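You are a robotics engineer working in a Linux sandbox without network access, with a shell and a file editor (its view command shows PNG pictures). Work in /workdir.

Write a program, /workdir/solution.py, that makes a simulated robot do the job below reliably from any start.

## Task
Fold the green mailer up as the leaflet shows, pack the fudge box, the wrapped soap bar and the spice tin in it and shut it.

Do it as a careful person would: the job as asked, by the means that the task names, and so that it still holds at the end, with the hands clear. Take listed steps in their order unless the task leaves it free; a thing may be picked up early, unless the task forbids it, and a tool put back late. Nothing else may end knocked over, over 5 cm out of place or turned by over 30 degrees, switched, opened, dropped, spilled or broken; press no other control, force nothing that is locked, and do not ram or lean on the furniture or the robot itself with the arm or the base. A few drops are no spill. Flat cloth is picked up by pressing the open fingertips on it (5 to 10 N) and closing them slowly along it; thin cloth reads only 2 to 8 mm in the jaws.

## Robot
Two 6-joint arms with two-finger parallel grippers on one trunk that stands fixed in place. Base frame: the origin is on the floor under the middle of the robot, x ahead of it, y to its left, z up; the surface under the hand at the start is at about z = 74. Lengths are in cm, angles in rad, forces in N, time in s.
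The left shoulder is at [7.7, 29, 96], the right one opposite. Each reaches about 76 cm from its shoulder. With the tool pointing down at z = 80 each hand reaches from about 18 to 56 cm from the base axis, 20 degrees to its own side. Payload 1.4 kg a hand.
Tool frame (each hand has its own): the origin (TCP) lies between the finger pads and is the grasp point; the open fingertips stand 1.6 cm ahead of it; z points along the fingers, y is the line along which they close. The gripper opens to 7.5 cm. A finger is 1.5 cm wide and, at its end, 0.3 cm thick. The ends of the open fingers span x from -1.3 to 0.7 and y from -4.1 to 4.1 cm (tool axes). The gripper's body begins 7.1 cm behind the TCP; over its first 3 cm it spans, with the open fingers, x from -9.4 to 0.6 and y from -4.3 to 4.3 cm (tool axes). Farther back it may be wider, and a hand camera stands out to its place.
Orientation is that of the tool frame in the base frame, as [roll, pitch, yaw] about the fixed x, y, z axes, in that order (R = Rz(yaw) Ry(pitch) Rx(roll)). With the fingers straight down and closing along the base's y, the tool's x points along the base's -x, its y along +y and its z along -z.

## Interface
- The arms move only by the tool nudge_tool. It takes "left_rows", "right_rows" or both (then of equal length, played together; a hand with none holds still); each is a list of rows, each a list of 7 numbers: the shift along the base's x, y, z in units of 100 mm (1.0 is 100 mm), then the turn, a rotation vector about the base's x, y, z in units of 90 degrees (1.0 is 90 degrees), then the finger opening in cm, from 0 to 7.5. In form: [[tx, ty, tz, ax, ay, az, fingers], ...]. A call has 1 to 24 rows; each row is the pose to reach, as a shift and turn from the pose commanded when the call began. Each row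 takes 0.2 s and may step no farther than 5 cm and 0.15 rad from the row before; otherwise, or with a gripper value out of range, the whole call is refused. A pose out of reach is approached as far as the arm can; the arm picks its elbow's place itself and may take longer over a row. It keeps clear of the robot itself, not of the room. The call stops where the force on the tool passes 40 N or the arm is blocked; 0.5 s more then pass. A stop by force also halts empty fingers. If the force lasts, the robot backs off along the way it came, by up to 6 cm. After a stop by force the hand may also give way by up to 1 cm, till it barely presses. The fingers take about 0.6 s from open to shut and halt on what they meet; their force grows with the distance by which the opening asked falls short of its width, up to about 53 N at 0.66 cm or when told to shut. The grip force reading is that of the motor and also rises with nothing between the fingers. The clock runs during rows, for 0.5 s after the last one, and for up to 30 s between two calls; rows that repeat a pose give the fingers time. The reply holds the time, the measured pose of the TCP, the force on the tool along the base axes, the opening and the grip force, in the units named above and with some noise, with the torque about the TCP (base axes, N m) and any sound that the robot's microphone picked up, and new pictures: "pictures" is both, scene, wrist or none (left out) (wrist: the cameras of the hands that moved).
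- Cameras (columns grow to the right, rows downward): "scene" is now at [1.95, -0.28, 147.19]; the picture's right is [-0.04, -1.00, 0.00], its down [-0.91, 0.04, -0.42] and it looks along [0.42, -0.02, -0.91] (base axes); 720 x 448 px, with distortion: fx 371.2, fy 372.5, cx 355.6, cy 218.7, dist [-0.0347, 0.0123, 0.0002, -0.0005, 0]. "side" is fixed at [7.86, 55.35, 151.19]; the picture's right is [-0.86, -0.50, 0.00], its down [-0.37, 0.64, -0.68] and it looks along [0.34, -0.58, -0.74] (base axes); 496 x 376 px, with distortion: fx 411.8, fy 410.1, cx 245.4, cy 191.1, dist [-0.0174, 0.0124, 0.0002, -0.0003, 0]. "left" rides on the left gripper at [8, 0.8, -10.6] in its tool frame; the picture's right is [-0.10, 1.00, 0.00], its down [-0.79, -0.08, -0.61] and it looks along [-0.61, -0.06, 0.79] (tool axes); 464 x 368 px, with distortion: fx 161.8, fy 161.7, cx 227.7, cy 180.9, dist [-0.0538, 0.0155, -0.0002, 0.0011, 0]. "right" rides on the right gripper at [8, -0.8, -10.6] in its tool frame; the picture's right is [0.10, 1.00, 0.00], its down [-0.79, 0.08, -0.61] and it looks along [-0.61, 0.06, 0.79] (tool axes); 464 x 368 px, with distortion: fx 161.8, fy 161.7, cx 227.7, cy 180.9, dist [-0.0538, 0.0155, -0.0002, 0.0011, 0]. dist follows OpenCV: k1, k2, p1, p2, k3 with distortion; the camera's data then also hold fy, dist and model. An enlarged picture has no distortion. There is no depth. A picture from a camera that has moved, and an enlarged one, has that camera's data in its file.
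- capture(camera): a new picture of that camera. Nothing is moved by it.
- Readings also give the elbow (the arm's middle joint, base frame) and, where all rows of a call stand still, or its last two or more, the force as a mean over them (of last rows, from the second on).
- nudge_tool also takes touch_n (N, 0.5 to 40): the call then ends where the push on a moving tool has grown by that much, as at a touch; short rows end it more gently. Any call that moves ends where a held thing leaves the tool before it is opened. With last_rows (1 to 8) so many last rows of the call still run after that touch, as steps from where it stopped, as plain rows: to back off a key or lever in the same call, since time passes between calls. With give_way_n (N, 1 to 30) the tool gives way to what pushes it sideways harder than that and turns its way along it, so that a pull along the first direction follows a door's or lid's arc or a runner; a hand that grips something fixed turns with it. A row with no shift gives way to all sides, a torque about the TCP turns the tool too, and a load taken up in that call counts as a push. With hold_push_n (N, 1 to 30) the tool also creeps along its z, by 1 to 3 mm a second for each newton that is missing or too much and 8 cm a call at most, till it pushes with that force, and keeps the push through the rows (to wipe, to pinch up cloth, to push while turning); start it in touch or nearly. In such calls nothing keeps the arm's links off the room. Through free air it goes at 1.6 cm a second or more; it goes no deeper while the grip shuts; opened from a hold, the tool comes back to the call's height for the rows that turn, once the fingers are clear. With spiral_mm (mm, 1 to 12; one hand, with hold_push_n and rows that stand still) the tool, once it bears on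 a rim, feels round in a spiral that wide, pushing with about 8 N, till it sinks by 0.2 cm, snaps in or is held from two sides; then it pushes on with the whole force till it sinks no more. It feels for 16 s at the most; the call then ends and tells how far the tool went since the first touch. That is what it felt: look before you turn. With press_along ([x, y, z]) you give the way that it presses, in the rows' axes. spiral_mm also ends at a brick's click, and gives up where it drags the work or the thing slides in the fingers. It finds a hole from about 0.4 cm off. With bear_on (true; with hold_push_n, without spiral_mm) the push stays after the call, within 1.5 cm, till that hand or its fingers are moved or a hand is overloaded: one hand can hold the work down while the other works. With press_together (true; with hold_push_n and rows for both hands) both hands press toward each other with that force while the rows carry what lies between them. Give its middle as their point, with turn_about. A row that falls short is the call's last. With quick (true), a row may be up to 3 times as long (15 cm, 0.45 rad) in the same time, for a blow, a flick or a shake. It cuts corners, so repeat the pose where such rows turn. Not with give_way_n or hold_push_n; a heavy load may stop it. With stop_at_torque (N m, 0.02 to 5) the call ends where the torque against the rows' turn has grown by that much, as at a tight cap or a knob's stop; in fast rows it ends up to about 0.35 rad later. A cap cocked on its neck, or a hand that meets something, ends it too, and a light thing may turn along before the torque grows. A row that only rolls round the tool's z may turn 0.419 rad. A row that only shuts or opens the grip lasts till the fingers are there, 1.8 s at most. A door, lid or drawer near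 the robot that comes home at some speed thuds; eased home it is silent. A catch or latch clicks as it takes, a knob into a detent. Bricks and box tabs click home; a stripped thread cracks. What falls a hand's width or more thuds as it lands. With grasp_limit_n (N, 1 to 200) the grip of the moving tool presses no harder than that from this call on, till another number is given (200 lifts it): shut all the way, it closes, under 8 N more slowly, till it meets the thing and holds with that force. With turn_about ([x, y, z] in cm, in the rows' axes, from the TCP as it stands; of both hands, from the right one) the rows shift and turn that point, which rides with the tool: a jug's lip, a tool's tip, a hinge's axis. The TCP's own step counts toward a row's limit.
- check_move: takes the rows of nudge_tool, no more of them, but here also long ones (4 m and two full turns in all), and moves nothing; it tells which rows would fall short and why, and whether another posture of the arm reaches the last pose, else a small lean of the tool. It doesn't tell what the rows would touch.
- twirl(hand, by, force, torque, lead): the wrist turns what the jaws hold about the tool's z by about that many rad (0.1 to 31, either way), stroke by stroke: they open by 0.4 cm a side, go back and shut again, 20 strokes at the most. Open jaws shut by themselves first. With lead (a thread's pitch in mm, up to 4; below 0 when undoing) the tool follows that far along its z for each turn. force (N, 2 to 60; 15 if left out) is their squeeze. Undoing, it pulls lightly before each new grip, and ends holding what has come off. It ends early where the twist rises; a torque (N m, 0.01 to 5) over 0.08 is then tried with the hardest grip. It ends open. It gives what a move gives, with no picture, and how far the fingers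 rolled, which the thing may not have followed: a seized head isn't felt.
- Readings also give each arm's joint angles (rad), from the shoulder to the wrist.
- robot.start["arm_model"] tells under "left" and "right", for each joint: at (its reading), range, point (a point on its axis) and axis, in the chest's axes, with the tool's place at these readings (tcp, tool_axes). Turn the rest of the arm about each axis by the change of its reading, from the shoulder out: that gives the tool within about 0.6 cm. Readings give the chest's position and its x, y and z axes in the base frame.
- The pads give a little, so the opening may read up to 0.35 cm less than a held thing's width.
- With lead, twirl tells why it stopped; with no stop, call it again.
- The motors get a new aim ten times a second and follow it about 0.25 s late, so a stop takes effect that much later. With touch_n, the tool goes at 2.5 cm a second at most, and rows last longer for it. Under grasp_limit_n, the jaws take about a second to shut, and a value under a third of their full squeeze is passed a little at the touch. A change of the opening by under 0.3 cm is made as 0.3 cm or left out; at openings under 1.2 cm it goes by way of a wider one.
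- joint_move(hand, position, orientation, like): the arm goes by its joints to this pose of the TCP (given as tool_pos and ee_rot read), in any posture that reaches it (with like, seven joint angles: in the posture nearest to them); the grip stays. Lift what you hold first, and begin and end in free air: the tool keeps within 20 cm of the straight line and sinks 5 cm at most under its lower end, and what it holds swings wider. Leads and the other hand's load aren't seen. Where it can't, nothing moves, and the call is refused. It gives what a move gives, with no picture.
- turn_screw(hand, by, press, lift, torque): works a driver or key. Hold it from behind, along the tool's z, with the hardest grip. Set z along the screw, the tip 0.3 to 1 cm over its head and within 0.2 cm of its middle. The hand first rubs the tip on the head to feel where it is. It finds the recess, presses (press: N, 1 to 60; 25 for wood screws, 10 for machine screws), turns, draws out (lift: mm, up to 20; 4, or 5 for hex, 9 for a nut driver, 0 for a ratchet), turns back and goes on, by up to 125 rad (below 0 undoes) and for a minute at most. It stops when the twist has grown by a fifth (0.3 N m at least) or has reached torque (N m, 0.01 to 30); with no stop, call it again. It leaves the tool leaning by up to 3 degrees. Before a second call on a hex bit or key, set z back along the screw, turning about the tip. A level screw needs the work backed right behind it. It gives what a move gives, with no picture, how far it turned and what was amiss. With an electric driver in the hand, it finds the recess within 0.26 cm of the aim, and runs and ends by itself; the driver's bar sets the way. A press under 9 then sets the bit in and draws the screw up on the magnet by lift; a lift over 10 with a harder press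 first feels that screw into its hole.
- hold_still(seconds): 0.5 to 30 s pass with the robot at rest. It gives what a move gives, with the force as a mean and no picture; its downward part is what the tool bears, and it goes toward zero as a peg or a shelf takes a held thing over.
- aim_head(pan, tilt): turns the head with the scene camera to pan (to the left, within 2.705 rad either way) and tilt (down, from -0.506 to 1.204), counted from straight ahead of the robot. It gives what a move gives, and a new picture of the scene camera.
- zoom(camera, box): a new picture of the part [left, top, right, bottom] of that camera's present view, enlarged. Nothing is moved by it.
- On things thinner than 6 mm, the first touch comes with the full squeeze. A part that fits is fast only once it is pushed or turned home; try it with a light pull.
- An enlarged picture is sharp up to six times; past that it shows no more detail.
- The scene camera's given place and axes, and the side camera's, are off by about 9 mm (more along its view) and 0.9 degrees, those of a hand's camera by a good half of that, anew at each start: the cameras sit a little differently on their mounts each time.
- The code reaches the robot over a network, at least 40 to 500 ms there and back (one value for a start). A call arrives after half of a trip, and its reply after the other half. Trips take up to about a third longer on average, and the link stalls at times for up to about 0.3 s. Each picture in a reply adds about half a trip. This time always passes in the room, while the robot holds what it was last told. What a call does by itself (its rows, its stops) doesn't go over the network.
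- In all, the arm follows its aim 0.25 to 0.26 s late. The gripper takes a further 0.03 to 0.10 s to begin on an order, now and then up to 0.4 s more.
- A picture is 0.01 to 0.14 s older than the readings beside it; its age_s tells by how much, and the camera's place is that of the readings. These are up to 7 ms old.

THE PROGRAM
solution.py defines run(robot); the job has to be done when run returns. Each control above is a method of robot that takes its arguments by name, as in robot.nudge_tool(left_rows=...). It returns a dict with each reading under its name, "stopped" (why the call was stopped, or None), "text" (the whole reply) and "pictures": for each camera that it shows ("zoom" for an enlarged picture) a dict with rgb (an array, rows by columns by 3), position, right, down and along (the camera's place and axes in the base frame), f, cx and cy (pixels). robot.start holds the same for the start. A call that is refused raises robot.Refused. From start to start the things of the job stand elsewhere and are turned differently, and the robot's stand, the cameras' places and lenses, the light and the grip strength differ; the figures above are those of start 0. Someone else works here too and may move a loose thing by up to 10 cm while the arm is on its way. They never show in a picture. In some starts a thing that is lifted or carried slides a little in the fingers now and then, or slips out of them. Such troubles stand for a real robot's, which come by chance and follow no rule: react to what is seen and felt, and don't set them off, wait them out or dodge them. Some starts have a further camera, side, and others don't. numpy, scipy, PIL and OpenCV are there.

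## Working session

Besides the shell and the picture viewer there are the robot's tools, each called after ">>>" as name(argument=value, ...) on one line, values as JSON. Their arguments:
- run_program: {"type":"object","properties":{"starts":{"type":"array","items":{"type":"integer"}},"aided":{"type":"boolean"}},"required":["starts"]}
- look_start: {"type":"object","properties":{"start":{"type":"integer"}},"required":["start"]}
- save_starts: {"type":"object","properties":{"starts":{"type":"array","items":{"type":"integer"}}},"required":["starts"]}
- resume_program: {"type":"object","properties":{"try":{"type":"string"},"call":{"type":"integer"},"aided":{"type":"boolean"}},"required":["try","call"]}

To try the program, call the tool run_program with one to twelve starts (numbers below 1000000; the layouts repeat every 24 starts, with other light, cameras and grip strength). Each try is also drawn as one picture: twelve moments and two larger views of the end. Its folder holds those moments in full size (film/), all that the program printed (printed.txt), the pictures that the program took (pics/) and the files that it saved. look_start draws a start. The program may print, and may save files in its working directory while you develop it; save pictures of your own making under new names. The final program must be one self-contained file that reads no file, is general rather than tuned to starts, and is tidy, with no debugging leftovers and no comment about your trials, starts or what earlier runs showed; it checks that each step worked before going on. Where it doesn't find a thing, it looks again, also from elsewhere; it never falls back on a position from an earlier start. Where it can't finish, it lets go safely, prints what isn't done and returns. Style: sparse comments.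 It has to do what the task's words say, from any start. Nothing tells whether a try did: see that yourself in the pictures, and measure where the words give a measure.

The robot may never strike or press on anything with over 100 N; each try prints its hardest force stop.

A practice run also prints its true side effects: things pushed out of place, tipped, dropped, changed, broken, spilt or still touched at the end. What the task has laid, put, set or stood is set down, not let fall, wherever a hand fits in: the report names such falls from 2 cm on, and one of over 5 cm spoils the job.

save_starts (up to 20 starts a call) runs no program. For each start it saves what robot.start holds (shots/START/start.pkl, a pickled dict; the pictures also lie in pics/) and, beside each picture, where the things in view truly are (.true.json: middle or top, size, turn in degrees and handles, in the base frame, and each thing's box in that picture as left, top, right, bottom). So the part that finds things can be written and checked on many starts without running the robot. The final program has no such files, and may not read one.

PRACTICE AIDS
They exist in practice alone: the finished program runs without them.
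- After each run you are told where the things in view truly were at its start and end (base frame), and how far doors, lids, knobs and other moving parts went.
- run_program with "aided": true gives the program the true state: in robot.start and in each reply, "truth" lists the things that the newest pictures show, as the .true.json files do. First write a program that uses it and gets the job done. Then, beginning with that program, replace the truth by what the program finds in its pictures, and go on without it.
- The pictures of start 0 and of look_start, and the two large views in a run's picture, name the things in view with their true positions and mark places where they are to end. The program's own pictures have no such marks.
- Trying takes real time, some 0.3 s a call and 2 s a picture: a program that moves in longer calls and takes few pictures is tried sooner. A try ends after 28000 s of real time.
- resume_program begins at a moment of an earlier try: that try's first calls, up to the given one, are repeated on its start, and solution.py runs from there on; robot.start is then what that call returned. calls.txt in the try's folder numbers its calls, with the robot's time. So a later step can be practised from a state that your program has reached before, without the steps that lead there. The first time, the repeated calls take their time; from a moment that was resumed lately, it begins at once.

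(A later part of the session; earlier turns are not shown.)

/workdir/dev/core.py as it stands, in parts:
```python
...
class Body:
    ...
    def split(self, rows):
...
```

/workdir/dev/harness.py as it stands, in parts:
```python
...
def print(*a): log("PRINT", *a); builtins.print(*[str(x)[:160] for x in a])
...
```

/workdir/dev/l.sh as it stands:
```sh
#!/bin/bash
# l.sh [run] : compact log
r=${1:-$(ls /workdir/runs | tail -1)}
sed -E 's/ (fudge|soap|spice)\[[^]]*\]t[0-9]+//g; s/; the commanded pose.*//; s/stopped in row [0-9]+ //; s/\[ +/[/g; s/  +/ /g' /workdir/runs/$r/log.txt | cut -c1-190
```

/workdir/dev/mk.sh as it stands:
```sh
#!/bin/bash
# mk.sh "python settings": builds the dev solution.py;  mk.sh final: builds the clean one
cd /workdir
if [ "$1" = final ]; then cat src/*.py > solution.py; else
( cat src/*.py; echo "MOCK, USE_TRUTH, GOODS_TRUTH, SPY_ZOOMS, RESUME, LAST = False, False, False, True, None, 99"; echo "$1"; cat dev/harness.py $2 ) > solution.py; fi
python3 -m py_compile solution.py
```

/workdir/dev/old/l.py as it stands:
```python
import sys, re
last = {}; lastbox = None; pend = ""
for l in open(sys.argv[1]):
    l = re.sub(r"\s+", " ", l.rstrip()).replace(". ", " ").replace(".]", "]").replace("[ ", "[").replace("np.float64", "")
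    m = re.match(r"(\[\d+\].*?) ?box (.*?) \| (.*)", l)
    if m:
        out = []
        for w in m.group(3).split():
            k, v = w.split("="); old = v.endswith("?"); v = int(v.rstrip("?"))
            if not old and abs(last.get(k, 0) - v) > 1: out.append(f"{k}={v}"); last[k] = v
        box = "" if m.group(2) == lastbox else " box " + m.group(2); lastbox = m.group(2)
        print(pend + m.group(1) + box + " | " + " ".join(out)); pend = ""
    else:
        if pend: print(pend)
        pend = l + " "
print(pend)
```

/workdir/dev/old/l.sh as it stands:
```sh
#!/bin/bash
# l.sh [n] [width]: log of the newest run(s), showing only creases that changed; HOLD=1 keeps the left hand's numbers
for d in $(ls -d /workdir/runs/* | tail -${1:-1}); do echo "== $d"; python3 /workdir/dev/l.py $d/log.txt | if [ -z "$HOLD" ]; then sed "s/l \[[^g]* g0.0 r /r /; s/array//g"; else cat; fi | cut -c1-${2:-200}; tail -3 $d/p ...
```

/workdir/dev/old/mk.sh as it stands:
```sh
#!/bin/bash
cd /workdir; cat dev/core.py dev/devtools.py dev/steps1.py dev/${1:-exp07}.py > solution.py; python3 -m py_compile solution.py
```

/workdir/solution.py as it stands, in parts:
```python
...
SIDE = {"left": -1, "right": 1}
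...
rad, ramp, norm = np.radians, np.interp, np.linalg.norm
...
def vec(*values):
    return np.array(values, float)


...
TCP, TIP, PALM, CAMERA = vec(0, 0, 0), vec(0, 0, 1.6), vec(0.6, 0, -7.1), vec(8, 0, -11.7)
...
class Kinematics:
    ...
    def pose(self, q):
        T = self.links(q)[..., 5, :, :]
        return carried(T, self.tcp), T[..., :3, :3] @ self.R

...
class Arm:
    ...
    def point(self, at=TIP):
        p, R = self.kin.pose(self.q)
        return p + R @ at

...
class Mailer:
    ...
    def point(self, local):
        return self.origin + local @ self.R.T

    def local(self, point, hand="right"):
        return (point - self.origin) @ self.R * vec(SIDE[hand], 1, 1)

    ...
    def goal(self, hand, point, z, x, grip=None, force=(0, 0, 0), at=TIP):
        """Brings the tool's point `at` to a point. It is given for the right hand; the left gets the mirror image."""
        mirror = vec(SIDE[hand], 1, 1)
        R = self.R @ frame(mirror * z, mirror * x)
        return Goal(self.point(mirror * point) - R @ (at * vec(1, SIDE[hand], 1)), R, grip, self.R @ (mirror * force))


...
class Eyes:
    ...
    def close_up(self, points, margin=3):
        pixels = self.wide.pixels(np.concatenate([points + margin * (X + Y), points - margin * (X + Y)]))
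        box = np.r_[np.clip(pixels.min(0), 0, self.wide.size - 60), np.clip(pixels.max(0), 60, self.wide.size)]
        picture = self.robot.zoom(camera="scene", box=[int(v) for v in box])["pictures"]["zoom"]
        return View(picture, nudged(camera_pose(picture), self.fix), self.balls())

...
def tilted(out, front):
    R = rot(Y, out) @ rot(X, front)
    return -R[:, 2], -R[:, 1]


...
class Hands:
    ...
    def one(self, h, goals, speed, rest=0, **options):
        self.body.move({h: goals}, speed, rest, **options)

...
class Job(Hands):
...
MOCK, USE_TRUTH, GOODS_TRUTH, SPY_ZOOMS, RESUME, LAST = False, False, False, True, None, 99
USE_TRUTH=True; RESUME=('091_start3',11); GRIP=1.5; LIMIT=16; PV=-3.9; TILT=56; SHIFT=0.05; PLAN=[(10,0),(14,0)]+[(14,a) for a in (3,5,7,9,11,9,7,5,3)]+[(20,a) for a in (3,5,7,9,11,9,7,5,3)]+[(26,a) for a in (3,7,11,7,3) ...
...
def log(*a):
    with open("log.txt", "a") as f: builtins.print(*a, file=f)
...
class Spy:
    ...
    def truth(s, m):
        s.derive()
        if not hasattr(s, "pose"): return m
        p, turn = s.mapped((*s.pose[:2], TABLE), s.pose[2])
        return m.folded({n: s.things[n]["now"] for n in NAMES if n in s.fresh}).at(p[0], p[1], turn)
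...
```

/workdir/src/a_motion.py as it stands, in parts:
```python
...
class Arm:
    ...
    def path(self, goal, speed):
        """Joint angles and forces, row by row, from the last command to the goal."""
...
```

```bash
cd /workdir; grep "^F " runs/092_start3/log.txt | cut -c1-170; for r in 085_start7 087_start7; do echo $r; grep "^F " runs/$r/log.txt | cut -c1-170 | head -14; done
```

```text
F up O90.4 T46.5 tab8.37 f88 b91 g1.45 F2 palm[ 9.2 -4.3  7.3] tip[9.1 3.2 2.9] lean0.2 fz3 
F (10, 0) O89.8 T67.0 tab8.49 f88 b86 g1.45 F1 palm[ 9.2 -4.3  6.9] tip[9.3 3.3 2.7] lean-0.6 fz16 
F (14, 0) O89.4 T71.5 tab8.54 f88 b86 g1.42 F0 palm[ 9.2 -4.5  6.8] tip[9.4 3.2 2.6] lean-0.6 fz18 
F (14, 3) O90.4 T69.9 tab8.53 f88 b86 g1.52 F5 palm[ 9.  -4.5  6.8] tip[9.4 3.1 2.6] lean-3.9 fz21 
F (14, 5) O90.5 T69.8 tab8.54 f88 b86 g1.58 F9 palm[ 8.9 -4.5  6.8] tip[9.4 3.2 2.5] lean-5.7 fz20 
F (14, 7) O90.5 T69.7 tab8.56 f88 b86 g1.68 F12 palm[ 8.8 -4.5  6.8] tip[9.4 3.2 2.5] lean-6.9 fz18 
F (14, 9) O90.5 T69.5 tab8.57 f88 b86 g1.75 F16 palm[ 8.6 -4.5  6.8] tip[9.5 3.1 2.5] lean-8.5 fz18 
F (14, 11) O90.5 T69.4 tab8.61 f88 b86 g1.82 F19 palm[ 8.5 -4.5  6.7] tip[9.4 3.1 2.5] lean-9.8 fz20 
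F (14, 9) O90.4 T68.7 tab8.92 f88 b86 g1.58 F8 palm[ 8.7 -4.5  6.8] tip[9.6 3.1 2.6] lean-8.7 fz16 
F (14, 7) O90.0 T69.3 tab8.93 f88 b85 g1.45 F1 palm[ 8.9 -4.3  6.8] tip[9.6 3.3 2.6] lean-5.7 fz19 
F (14, 5) O89.8 T70.1 tab8.93 f87 b85 g1.45 F2 palm[ 9.  -4.3  6.8] tip[9.5 3.3 2.6] lean-4.2 fz20 
F (14, 3) O89.7 T70.0 tab8.92 f87 b85 g1.42 F1 palm[ 8.9 -4.3  6.8] tip[9.4 3.3 2.7] lean-2.0 fz18 
F (20, 3) O89.7 T70.1 tab8.92 f87 b85 g1.42 F0 palm[ 9.  -4.5  6.7] tip[9.5 3.1 2.5] lean-2.2 fz20 
F (20, 5) O90.0 T69.5 tab8.91 f87 b85 g1.49 F3 palm[ 8.9 -4.5  6.7] tip[9.6 3.1 2.4] lean-6.1 fz24 
F (20, 7) O90.4 T69.0 tab8.92 f87 b85 g1.55 F6 palm[ 8.8 -4.5  6.5] tip[9.7 3.  2.2] lean-8.5 fz27 
F (20, 9) O90.5 T68.9 tab8.93 f87 b85 g1.65 F12 palm[ 8.7 -4.5  6.5] tip[9.7 3.1 2.3] lean-10.1 fz27 
F (20, 11) O90.5 T68.8 tab8.94 f87 b85 g1.75 F16 palm[ 8.6 -4.4  6.6] tip[9.7 3.1 2.4] lean-11.7 fz26 
F (20, 9) O90.4 T68.8 tab8.95 f87 b85 g1.49 F4 palm[ 8.7 -4.4  6.6] tip[9.6 3.2 2.4] lean-7.6 fz23 
F (20, 7) O90.4 T68.9 tab8.96 f87 b85 g1.45 F2 palm[ 8.9 -4.6  6.6] tip[9.7 3.  2.4] lean-6.8 fz22 
F (20, 5) O89.8 T70.0 tab8.96 f87 b85 g1.45 F1 palm[ 9.  -4.6  6.6] tip[9.7 3.1 2.4] lean-4.8 fz21 
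F (20, 3) O89.7 T70.0 tab8.95 f87 b85 g1.42 F0 palm[ 9.1 -4.6  6.6] tip[9.6 3.1 2.4] lean-2.4 fz21 
F (26, 3) O89.7 T70.2 tab8.96 f87 b85 g1.42 F0 palm[ 9.1 -4.6  6.5] tip[9.6 3.  2.2] lean-2.5 fz26 
F (26, 7) O90.4 T69.0 tab8.95 f87 b85 g1.55 F6 palm[ 8.9 -4.6  6.2] tip[9.8 2.9 1.8] lean-9.0 fz31 
F (26, 11) O90.5 T68.9 tab8.97 f87 b85 g1.72 F15 palm[ 8.7 -4.5  6.2] tip[9.8 3.  1.9] lean-12.1 fz30 
F (26, 7) O89.8 T70.1 tab8.97 f87 b85 g1.45 F2 palm[ 9.1 -4.8  6.2] tip[10.   2.7  1.9] lean-6.5 fz28 
F (26, 3) O89.8 T70.1 tab8.97 f87 b85 g1.42 F1 palm[ 9.2 -4.8  6.3] tip[9.9 2.8 2. ] lean-3.5 fz27 
085_start7
087_start7
```

```bash
cd /workdir; cat > dev/x1.py <<'EOF'

def fine(job, h, tag):
    T = job.body.robot.things; a = job.body.arm[h]; g = lambda n: T[n]["now"] if n in T else np.nan
    O, t, i = g(h + " outer"), g(h + " top"), g(h + " inner")
    u = 9.8 + 6.13 * np.cos(rad(O)) + 0.64 * np.cos(rad(O + t)) + 6.2 * np.cos(rad(O + t + i))
    R = a.kin.pose(a.q)[1]; m = job.body.robot.truth(job.m); L = m.R.T @ R
    log(f"F {tag} O{O:.1f} T{t:.1f} tab{u:.2f} f{g('front'):.0f} b{g('back'):.0f} g{a.width:.2f} F{job.body.robot.last[h + '_gripper_force']:.0f} palm{m.local(a.point(PALM), h)} tip{m.local(a.point(), h)} lean{np.degrees(np.arcsin(R[2, 1])):.1f} fz{job.body.robot.last[h + '_wrist_force'][2]:.0f}", "CLICK" * ("click" in job.body.heard))
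_note = Spy.note
def note(s, r, name):
    _note(s, r, name)
    if "left_gripper_force" in r: s.last = r
Spy.note = note
def seat(self, h):
    arm = self.body.arm[h]; arm.contact, arm.grip = PALM, GRIP; clicked = False
    if USE_TRUTH: self.eyes.close_up(self.m.point(vec((SIDE[h] * 6, -7, 0), (SIDE[h] * 14, 7, 8))), 2)
    def ridge(z, press, inward=0, grip=GRIP): return self.m.goal(h, vec(9.4 - inward * SHIFT, PV, z), *tilted(-inward, TILT), grip, -press * Z, PALM)
    self.one(h, [ridge(7, 0)], 1, 2); fine(self, h, "up")
    for press, inward, *grip in PLAN:
        self.one(h, [ridge(6.5 if press else 7, press, inward, *grip)], 1, 4, grasp_limit_n=LIMIT); fine(self, h, (press, inward, *grip))
        if clicked := "click" in self.body.heard: break
    self.one(h, [ridge(6.6, 8), ridge(7, 0)], 1, grasp_limit_n=200); fine(self, h, "end")
    arm.contact = TIP
    return clicked
Job.seat = seat
EOF
grep -n "GRIP" solution.py | head -3
dev/mk.sh "USE_TRUTH=True; RESUME=('091_start3', 11); LAST=13; GRIP=1.5; LIMIT=16; PV=-4.3; TILT=56; SHIFT=0.05; PLAN=[(0,4),(0,7),(0,9),(8,9),(14,9),(20,8),(24,7),(26,5),(26,3),(0,3),(0,9),(0,12),(14,11),(24,9),(26,5),(26,2)]" dev/x1.py
```

```text
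1602:USE_TRUTH=True; RESUME=('091_start3',11); GRIP=1.5; LIMIT=16; PV=-3.9; TILT=56; SHIFT=0.05; PLAN=[(10,0),(14,0)]+[(14,a) for a in (3,5,7,9,11,9,7,5,3)]+[(20,a) for a in (3,5,7,9,11,9,7,5,3)]+[(26,a) for a in (3,7,11,7,3)]
1790:    arm = self.body.arm[h]; arm.contact, arm.grip = PALM, GRIP
1792:    def ridge(z, press, inward=0): return self.m.goal(h, vec(9.4 - inward * SHIFT, PV, z), *tilted(-inward, TILT), GRIP, -press * Z, PALM)
```

>>> resume_program(try="091_start3", call=336, aided=true)

```text
start 3: the program ran to its end; ended at 783 s after 154 calls; force stops 0; side effects: none; picture: runs/093_start3/film.png
truly, at the start (base frame, cm): green mailer middle [43.2, 7.7, 74.1], turned -143.0 degrees; fudge box middle [34.5, -30.1, 75.0], turned -93.0 degrees; green mailer inside top [43.5, 7.3, 74.3], turned -143.0 degrees; wrapped soap bar middle [48.0, -29.6, 75.0], turned -69.0 degrees; spice tin middle [43.6, 34.1, 75.0], turned -87.0 degrees; green mailer front wall middle [38.0, 14.6, 74.1], turned to 0.0 degrees (shut 90.0, open 0.0); green mailer right inner wall middle [27.6, -4.2, 74.1], turned to 0.0 degrees (shut 90.0, open 0.0); green mailer right back ear middle [38.9, -6.4, 74.1], turned to 0.0 degrees (shut 90.0, open 0.0); green mailer right wall top middle [30.3, -2.2, 74.1], turned to 0.0 degrees (shut 90.0, open 0.0); green mailer right outer wall middle [33.0, -0.1, 74.1], turned to -0.0 degrees (shut 90.0, open 0.0); green mailer right front ear middle [28.5, 7.3, 74.1], turned to -0.0 degrees (shut 90.0, open 0.0); green mailer left front ear middle [47.6, 21.7, 74.1], turned to -0.0 degrees (shut 90.0, open 0.0); green mailer right lid wing middle [45.0, -12.7, 74.1], turned to 0.0 degrees (shut 90.0, open 0.0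); green mailer left outer wall middle [53.5, 15.4, 74.1], turned to -0.0 degrees (shut 90.0, open 0.0); green mailer left wall top middle [56.2, 17.5, 74.1], turned to 0.0 degrees (shut 90.0, open 0.0); green mailer back wall middle [48.5, 0.7, 74.1], turned to -0.0 degrees (shut 90.0, open 0.0)
truly, at the end (base frame, cm): green mailer middle [39.7, -2.0, 74.1], turned -93.0 degrees; fudge box middle [34.5, -30.1, 75.0], turned -93.0 degrees; green mailer inside top [40.1, -2.0, 74.3], turned -93.0 degrees; wrapped soap bar middle [48.0, -29.6, 75.0], turned -69.0 degrees; spice tin middle [43.6, 34.1, 75.0], turned -87.0 degrees; green mailer right lid wing middle [45.2, -13.2, 85.8], turned to -1.2 degrees (shut 90.0, open 0.0); green mailer right wall top middle [39.3, -11.5, 80.3], turned to 76.1 degrees (shut 90.0, open 0.0); green mailer right front ear middle [36.1, -11.3, 77.1], turned to 89.5 degrees (shut 90.0, open 0.0); green mailer right outer wall middle [39.3, -11.8, 77.2], turned to 89.7 degrees (shut 90.0, open 0.0); green mailer right inner wall middle [39.3, -11.1, 77.4], turned to 103.0 degrees (shut 90.0, open 0.0); green mailer right back ear middle [42.5, -11.6, 77.1], turned to 89.5 degrees (shut 90.0, open 0.0); green mailer left lid wing middle [46.3, 8.7, 85.8], turned to -2.8 degrees (shut 90.0, open 0.0); green mailer left wall top middle [40.2, 7.6, 80.3], turned to 85.9 degrees (shut 90.0, open 0.0); green mailer left front ear middle [37.0, 7.7, 77.1], turned to 89.5 degrees (shut 90.0, open 0.0); green mailer left outer wall middle [40.2, 7.9, 77.2], turned to 89.5 degrees (shut 90.0, open 0.0); green mailer left inner wall middle [40.2, 7.2, 77.3], turned to 93.4 degrees (shut 90.0, open 0.0)
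truly, parts that move: green mailer front wall turns from 90 (shut) to 0 (open) degrees: 0 at the start, 0 to 89.7 on the way, 89.6 at the end; green mailer right inner wall turns from 90 (shut) to 0 (open) degrees: 0 at the start, 0 to 136.5 on the way, 103 at the end; green mailer right back ear turns from 90 (shut) to 0 (open) degrees: 0 at the start, 0 to 104 on the way, 89.5 at the end; green mailer right wall top turns from 90 (shut) to 0 (open) degrees: 0 at the start, 0 to 79.7 on the way, 76.1 at the end; green mailer right outer wall turns from 90 (shut) to 0 (open) degrees: -0 at the start, -0 to 96.4 on the way, 89.7 at the end; green mailer right front ear turns from 90 (shut) to 0 (open) degrees: -0 at the start, -0 to 109.6 on the way, 89.5 at the end; green mailer left front ear turns from 90 (shut) to 0 (open) degrees: -0 at the start, -0 to 92.3 on the way, 89.5 at the end; green mailer right lid wing turns from 90 (shut) to 0 (open) degrees: 0 at the start, -2.3 to 0.6 on the way, -1.2 at the end
until here
steps 11 12 13 13 t 783
```

```bash
cd /workdir; grep -E "^F |^==|LOOK|PRINT" runs/093_start3/log.txt | cut -c1-170
```

```text
== 11 roll_side ('right',) call 336 t 525
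LOOK[342] (38.5,-0.8,-6) front=69 back=63 LO=43 LI=25 LFE=92 LBE=85 LW=17 RO=42? RI=26? RFE=92 RBE=83
F up O90.4 T47.1 tab8.41 f88 b91 g1.45 F2 palm[ 9.3 -4.5  7.2] tip[9.1 3.  2.9] lean0.0 fz4 
F (0, 4) O90.4 T47.8 tab8.50 f88 b91 g1.49 F4 palm[ 9.1 -4.5  7.2] tip[9.2 3.1 2.9] lean-3.1 fz2 
F (0, 7) O90.5 T50.0 tab8.66 f88 b91 g1.52 F4 palm[ 9.  -4.6  7.2] tip[9.3 3.  2.9] lean-5.7 fz2 
F (0, 9) O90.5 T52.8 tab8.83 f88 b91 g1.52 F5 palm[ 8.9 -4.5  7.2] tip[9.4 3.2 2.9] lean-7.6 fz2 
F (8, 9) O90.4 T64.5 tab9.11 f88 b91 g1.45 F2 palm[ 9.  -4.6  6.9] tip[9.6 3.1 2.8] lean-8.4 fz13 
F (14, 9) O90.3 T66.2 tab9.17 f88 b91 g1.45 F2 palm[ 8.9 -4.7  6.8] tip[9.5 3.  2.7] lean-8.6 fz17 
F (20, 8) O90.0 T68.8 tab9.07 f88 b91 g1.45 F3 palm[ 9.3 -4.8  6.6] tip[9.9 2.8 2.4] lean-7.9 fz20 
F (24, 7) O89.9 T69.5 tab9.07 f88 b91 g1.45 F1 palm[ 9.3 -4.9  6.6] tip[9.9 2.8 2.4] lean-6.1 fz21 
F (26, 5) O89.8 T69.5 tab9.06 f88 b91 g1.42 F0 palm[ 9.4 -4.9  6.6] tip[9.7 2.7 2.3] lean-3.6 fz21 
F (26, 3) O89.8 T69.6 tab9.07 f88 b91 g1.42 F0 palm[ 9.5 -4.7  6.6] tip[9.7 2.8 2.2] lean-2.3 fz24 
F (0, 3) O89.6 T66.6 tab8.56 f88 b91 g1.42 F1 palm[ 9.  -4.4  7.1] tip[9.3 3.2 2.9] lean-0.6 fz1 
F (0, 9) O90.2 T63.6 tab9.17 f88 b89 g1.42 F1 palm[ 8.8 -4.6  7.1] tip[9.6 3.  2.8] lean-8.0 fz2 
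F (0, 12) O90.4 T63.4 tab9.19 f88 b89 g1.49 F4 palm[ 8.7 -4.5  7.2] tip[9.6 3.1 2.9] lean-10.6 fz1 
F (14, 11) O90.1 T79.7 tab9.20 f88 b88 g1.45 F2 palm[ 8.8 -4.5  6.6] tip[9.6 3.1 2.5] lean-8.6 fz17 CLICK
F end O89.6 T78.6 tab9.09 f88 b88 g1.42 F0 palm[ 9.1 -4.3  7. ] tip[9.5 3.2 2.7] lean1.2 fz-1 
LOOK[392] (37.9,-1.2,-2) front=88 back=88 LO=34 LI=25 LFE=90 LBE=85? LW=12 RO=90 RT=79 RI=101 RFE=90 RBE=90
== 12 push_wing_back ('left',) call 392 t 620
LOOK[400] (38.1,-1.2,-1) front=88 back=88 LO=34? LI=25? LFE=90 LBE=85 LW=12? RO=90 RT=78 RI=102 RFE=90 RBE=90
LOOK[410] (38.4,-1.3,-2) front=88 back=88 LO=35 LI=25 LFE=90 LBE=85? LW=-3 RO=90 RT=77 RI=102 RFE=90 RBE=90
== 13 roll_side ('left',) call 410 t 651
LOOK[418] (38.6,-1.3,-1) front=88 back=88 LO=35? LI=25? LFE=90 LBE=85 LW=-3? RO=90 RT=77 RI=103 RFE=90 RBE=90
F up O90.5 T43.1 tab8.32 f88 b88 g1.58 F6 palm[ 9.3 -6.4  6.8] tip[9.4 1.  2.2] lean-0.7 fz3 
F (0, 4) O90.5 T46.9 tab8.51 f88 b88 g1.55 F6 palm[ 9.1 -6.3  6.9] tip[9.4 1.1 2.3] lean3.2 fz3 
F (0, 7) O90.5 T50.4 tab8.72 f88 b88 g1.58 F7 palm[ 9.  -6.4  7. ] tip[9.5 1.  2.4] lean6.1 fz6 
F (0, 9) O90.5 T53.9 tab8.91 f88 b88 g1.58 F7 palm[ 9.  -6.4  7. ] tip[9.6 1.  2.4] lean8.0 fz6 
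F (8, 9) O90.4 T56.6 tab9.04 f88 b88 g1.62 F8 palm[ 9.  -6.4  6.9] tip[9.8 1.1 2.5] lean9.5 fz19 
F (14, 9) O90.4 T57.6 tab9.06 f89 b88 g1.62 F9 palm[ 9.  -6.3  6.9] tip[9.9 1.1 2.4] lean9.7 fz23 
F (20, 8) O90.4 T55.7 tab8.90 f91 b88 g1.55 F6 palm[ 9.3 -6.3  6.4] tip[9.9 1.2 2. ] lean6.3 fz27 
F (24, 7) O90.4 T55.7 tab8.88 f91 b88 g1.52 F3 palm[ 9.4 -6.5  6.2] tip[10.   1.   1.8] lean5.7 fz27 
F (26, 5) O90.3 T56.3 tab8.81 f91 b88 g1.49 F3 palm[ 9.5 -6.5  6.2] tip[10.1  0.9  1.7] lean4.6 fz27 
F (26, 3) O90.0 T58.3 tab8.58 f90 b88 g1.49 F2 palm[ 9.5 -6.6  6.1] tip[9.9 0.8 1.6] lean2.2 fz27 
F (0, 3) O90.1 T55.7 tab8.58 f90 b88 g1.45 F0 palm[ 9.3 -6.1  6.8] tip[9.6 1.4 2.4] lean1.0 fz0 
F (0, 9) O90.4 T55.1 tab8.96 f90 b88 g1.55 F5 palm[ 9.  -6.2  7. ] tip[9.7 1.3 2.6] lean8.0 fz6 
F (0, 12) O90.4 T58.2 tab9.16 f90 b88 g1.58 F8 palm[ 8.9 -6.2  7.1] tip[9.8 1.2 2.7] lean11.1 fz7 
F (14, 11) O90.4 T59.2 tab9.13 f91 b88 g1.58 F7 palm[ 9.  -6.1  6.8] tip[9.9 1.4 2.5] lean9.5 fz25 
F (24, 9) O90.4 T58.8 tab9.07 f91 b88 g1.52 F4 palm[ 9.2 -6.5  6.3] tip[10.1  1.   2. ] lean7.0 fz27 
F (26, 5) O90.1 T59.6 tab8.79 f91 b88 g1.49 F2 palm[ 9.4 -6.5  6.2] tip[9.9 1.  1.8] lean3.7 fz26 
F (26, 2) O89.9 T59.8 tab8.56 f89 b88 g1.45 F0 palm[ 9.5 -6.6  6.2] tip[9.8 0.9 1.8] lean1.1 fz23 
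F end O89.9 T57.4 tab8.52 f89 b88 g1.45 F1 palm[ 9.4 -6.2  6.8] tip[9.5 1.4 2.5] lean-1.4 fz-0 
LOOK[457] (39.4,-1.5,-2) front=89 back=88 LO=49 LT=34 LI=76 LFE=88 LBE=89? LW=-3 RO=90 RT=75 RI=104 RFE=90 RBE=90
== 13 roll_side ('left',) call 457 t 732
LOOK[465] (39.7,-1.6,-4) front=90 back=88 LO=49? LT=34? LI=76? LFE=88 LBE=85 LW=-3? RO=90 RT=76 RI=104 RFE=90 RBE=90
F up O90.2 T59.3 tab8.45 f89 b88 g1.49 F1 palm[ 9.6 -4.3  7.2] tip[9.4 3.2 2.8] lean0.2 fz6 
F (0, 4) O90.4 T57.6 tab8.65 f89 b88 g1.49 F1 palm[ 9.3 -4.1  7.2] tip[9.4 3.4 2.9] lean3.8 fz4 
F (0, 7) O90.4 T57.7 tab8.98 f89 b88 g1.49 F1 palm[ 9.2 -4.1  7.2] tip[9.6 3.5 2.9] lean7.2 fz4 
F (0, 9) O90.4 T58.3 tab9.07 f89 b88 g1.52 F2 palm[ 9.1 -4.   7.2] tip[9.6 3.5 2.9] lean8.9 fz2 
F (8, 9) O90.4 T70.4 tab9.21 f89 b88 g1.52 F2 palm[ 9.  -4.   6.9] tip[9.7 3.6 2.8] lean10.2 fz13 
F (14, 9) O90.4 T78.8 tab9.20 f89 b88 g1.52 F3 palm[ 9.  -4.   6.7] tip[9.8 3.6 2.6] lean10.3 fz18 
F (20, 8) O90.4 T85.5 tab9.21 f89 b89 g1.49 F2 palm[ 9.2 -4.2  6.5] tip[9.7 3.5 2.3] lean7.2 fz24 CLICK
F end O89.5 T85.9 tab9.09 f89 b89 g1.49 F0 palm[ 9.6 -3.9  7. ] tip[9.4 3.7 2.7] lean-1.1 fz0 
LOOK[490] (39.5,-2.0,-3) front=89 back=89 LO=90 LT=86 LI=93 LFE=90 LBE=89? LW=-3 RO=90 RT=76 RI=103 RFE=90 RBE=90
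PRINT until here
PRINT steps 11 12 13 13 t 783
```

```bash
cd /workdir; dev/l.sh 093_start3 | grep -v "^F " | awk '/== 13/{c++} c>=1' | grep -E "^ \[(41[5-9]|42[0-9]|43[0-2]|46[5-9]|47[0-6])\]|LOOK|=="; echo; dev/l.sh 093_start3 | grep -E "^ \[3(4[2-9]|5[0-9]|6[0-9])\]"
```

```text
== 13 roll_side ('left',) call 410 t 651
 [415] r[9.5 2.9 2.1] d[0.1 0.2 -0.1] g0.9 | 
LOOK[418] (38.6,-1.3,-1) front=88 back=88 LO=35? LI=25? LFE=90 LBE=85 LW=-3? RO=90 RT=77 RI=103 RFE=90 RBE=90
 [419] l[21.5 1.6 8.3] d[-0.1 0.5 0.3] g4.5 | box(38.6,-1.3,-1)
 [420] l[19.4 1.6 5.7] d[-0.2 -0.1 0.2] g4.5 | 
 [421] l[7.7 3.6 6.5] d[0.7 -0.5 -1. ] g4.5 | box(40.2,-2.9,-5) LO=90 LT=13 LI=75 LBE=90
 [422] l[7.6 2.3 3.6] d[0.5 0.8 0.6] g4.5 | box(39.9,-2.3,-4) LO=87 LI=124 LFE=89 RT=77 RI=103
 [423] l[8. 2.1 2.3] d[0.2 1. 0.8] g3.9 | LO=90 LI=140
 [424] l[8.2 2.3 1.8] d[0.6 0.8 0.6] g2.6 | box(39.8,-2.0,-3) LT=22 LI=136
 [425] l[8.5 2.3 1.8] d[0.9 0.8 0.6] g2.3 | LT=29 LI=134
 [427] l[8.9 2.4 2.2] d[0.5 0.8 0.4] g1.6 | LT=43 LI=127
 [428] l[9. 2.5 2.3] d[0.5 0.8 0.4] g1.6 | LT=47
 [429] l[9.1 2.5 2.4] d[0.5 0.8 0.3] g1.6 | LT=50 LI=124
 [430] l[9.2 2.5 2.4] d[0.4 0.7 0.3] g1.6 | LT=54
 [431] l[9.4 2.6 2.5] d[0.3 0.6 -0.3] g1.6 | LT=57 LI=121
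 [432] l[9.5 2.7 2.4] d[0.2 0.6 -0.3] g1.6 | 
LOOK[457] (39.4,-1.5,-2) front=89 back=88 LO=49 LT=34 LI=76 LFE=88 LBE=89? LW=-3 RO=90 RT=75 RI=104 RFE=90 RBE=90
== 13 roll_side ('left',) call 457 t 732
LOOK[465] (39.7,-1.6,-4) front=90 back=88 LO=49? LT=34? LI=76? LFE=88 LBE=85 LW=-3? RO=90 RT=76 RI=104 RFE=90 RBE=90
 [466] l[21.5 1.3 8.1] d[-0.1 0.8 0.5] g4.5 | box(39.4,-1.6,-3)
 [467] l[19.4 1.3 5.6] d[-0.2 0.2 0.2] g4.5 | 
 [468] l[8.6 1.9 4.5] d[-0.1 1.2 1.1] g4.5 | LO=80 LT=38 LI=88 LBE=88
 [469] l[8.1 1.9 3.1] d[0. 1.2 1.1] g4.5 | LO=85 LI=99
 [470] l[8.4 1.5 1.7] d[-0.2 1.6 1.4] g3.9 | LT=44 LI=108
 [471] l[9.1 1.8 1.7] d[-0.2 1.3 0.7] g2.5 | LO=90 LT=54 LI=111
 [472] l[9.5 2.1 1.8] d[-0. 1. 0.6] g1.5 | LT=59 LI=115
 [474] l[9.4 2.9 2.8] d[0. 0.3 -0.2] g1.5 | 
 [475] l[9.3 3.2 2.9] d[0.2 0.1 -0.2] g1.5 | 
 [476] l[9.5 3.2 2.9] d[0.1 0. -0.3] g1.5 | LI=120
LOOK[490] (39.5,-2.0,-3) front=89 back=89 LO=90 LT=86 LI=93 LFE=90 LBE=89? LW=-3 RO=90 RT=76 RI=103 RFE=90 RBE=90

 [343] r[21.4 1.7 8.3] d[-0. 0.4 0.3] g4.5 | RO=42 RI=26
 [344] r[19.3 1.2 5.3] d[-0.1 0.3 0.5] g4.5 | 
 [345] r[7.6 3.3 6.1] d[0.8 -0.2 -0.5] g4.5 | RO=96 RT=13 RI=75 RFE=110 RBE=104
 [346] l[6.5 -4.8 8.6] d[0.1 -0.2 0.3] g0.0 | RI=82 RFE=102 RBE=99
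 [347] l[10. -6.5 9. ] d[-0.1 -0.2 0.2] g4.0 | 
 [348] l[9.9 -3.7 3.8] d[0. 0.4 0.4] g4.0 | 
 [349] l[9.8 -2.5 2.4] d[0.1 0.3 0.2] g4.0 | LO=39
 [350] l[9.4 -2.3 2.5] d[0.3 0.1 0.1] g0.3 | RO=94
 [351] l[9.7 -1.6 0.6] d[0. 0.3 0.4] g0.3 | front=92 RO=90 RI=88 RFE=97 RBE=91
 [352] l[9.4 -1.3 1. ] d[0.3 -0.1 0.3] g3.0 | box(38.7,0.1,-7) front=88 RO=83 RI=95 RFE=92 RBE=86
 [353] l[9.8 -3.9 8.9] d[-0.1 -0.1 -0.1] g3.0 | 
 [354] l[9.8 1.5 10.3] d[0.1 -0.1 -0.1] g4.0 | 
 [355] l[9.7 3.1 4.3] d[0.2 0.3 0.2] g4.0 | 
 [356] l[9.7 3.9 2.5] d[0.2 0.2 0.1] g4.0 | 
 [357] l[9.4 4.5 2.7] d[0.3 -0.4 -0.1] g0.3 | box(38.7,-0.7,-8) LBE=91 LW=14 RO=86 RT=10
 [358] l[9.5 2.8 1.2] d[0.2 0. 0.2] g0.3 | back=92 lid=-6 RBE=89
 [359] r[7.7 3. 4. ] d[0.4 0.1 0.1] g4.5 | RI=117
 [360] r[8. 2.6 2.7] d[0.2 0.5 0.4] g3.8 | RO=89 RI=134
 [361] r[8.6 2.8 2.5] d[0.3 0.3 -0.1] g2.6 | RT=20
 [362] r[9. 3. 2.5] d[0.5 0.1 -0.1] g1.6 | RT=38 RI=130
 [364] l[9.5 3. 1.6] d[0.2 -0. -0.1] g3.0 | LO=30 LBE=87 RT=45 RI=126
 [365] l[9.5 -1.7 7.8] d[0.2 -0.3 -0.1] g3.0 | lid=-2
 [369] r[9.2 3.2 2.9] d[0.2 0.1 -0.2] g1.4 | 
```

```bash
cd /workdir
cat > dev/views.py <<'EOF'
import pickle, glob, cv2, numpy as np
def load(pattern="*", kind="mailer"):
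    out = []
    for f in sorted(glob.glob(f"/workdir/runs/{pattern}/views.pkl")):
        with open(f, "rb") as s:
            while True:
                try: d = pickle.load(s)
                except EOFError: break
                d["run"] = f.split("/")[-2]
                if d["kind"] == kind: out.append(d)
    return out
def picture(d): return {**d["pic"], "rgb": cv2.imdecode(d["pic"]["rgb"], cv2.IMREAD_COLOR)}
EOF
python3 - <<'EOF'
import sys; sys.path.insert(0,'/workdir/dev')
from views import *
V=load()
import collections
print(len(V), collections.Counter(d['run'] for d in V))
print(collections.Counter(d['step'] for d in V))
S=[d for d in V if d['run']=='091_start3']
ims=[]
for i in np.linspace(0,len(S)-1,12).astype(int):
    p=picture(S[i]); im=p['rgb']; 
    print(i,S[i]['step'],im.shape,round(p['f']),S[i]['changed'])
    im=cv2.resize(im,(500,int(500*im.shape[0]/im.shape[1])))[:400]; im=np.pad(im,((0,400-im.shape[0]),(0,0),(0,0)))
    ims.append(im)
M=np.vstack([np.hstack(ims[i:i+4]) for i in (0,4,8)])
cv2.imwrite('/workdir/pics/m.png',M[...,::-1])
EOF
```

```text
233 Counter({'091_start3': 48, '080_start11': 34, '080_start7': 32, '088_start7': 21, '091_start22': 20, '086_start7': 15, '091_start1': 15, '091_start14': 15, '081_start7': 10, '089_start7': 8, '093_start3': 8, '082_start7': 1, '083_start7': 1, '084_start7': 1, '085_start7': 1, '087_start7': 1, '090_start7': 1, '092_start3': 1})
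Counter({'fold_front': 31, 'roll_side': 30, 'fold_ears': 27, 'bend_wing': 23, 'push_wing_back': 22, 'raise_inner_walls': 17, 'raise_back': 17, 'fold_back': 13, 'start_creases': 12, 'pack': 9, 'lift_side': 8, 'lower_lid': 7, 'size_up': 6, 'bend_flap': 4, 'tuck_flap': 4, 'tuck_lid': 2, 'bend_wings': 1})
0 size_up (450, 720, 3) 786 []
4 raise_inner_walls (450, 720, 3) 858 ['left top', 'left inner', 'right top', 'right inner']
8 fold_front (450, 720, 3) 940 ['front']
12 fold_back (450, 720, 3) 760 ['base']
17 fold_ears (450, 720, 3) 846 ['right front ear']
21 fold_ears (450, 720, 3) 840 ['left front ear']
25 lift_side (450, 720, 3) 846 ['base']
29 roll_side (450, 720, 3) 1018 ['right outer', 'right top', 'right inner', 'right front ear', 'right back ear', 'front', 'back']
34 roll_side (450, 720, 3) 1026 ['right outer', 'right top', 'right inner', 'right front ear', 'right back ear', 'front', 'back']
38 roll_side (450, 720, 3) 936 ['left outer', 'left top', 'left inner', 'left front ear', 'left back ear', 'front', 'back']
42 pack (450, 720, 3) 1002 []
47 tuck_lid (450, 720, 3) 1617 ['lid', 'flap', 'left wing', 'right wing']
```

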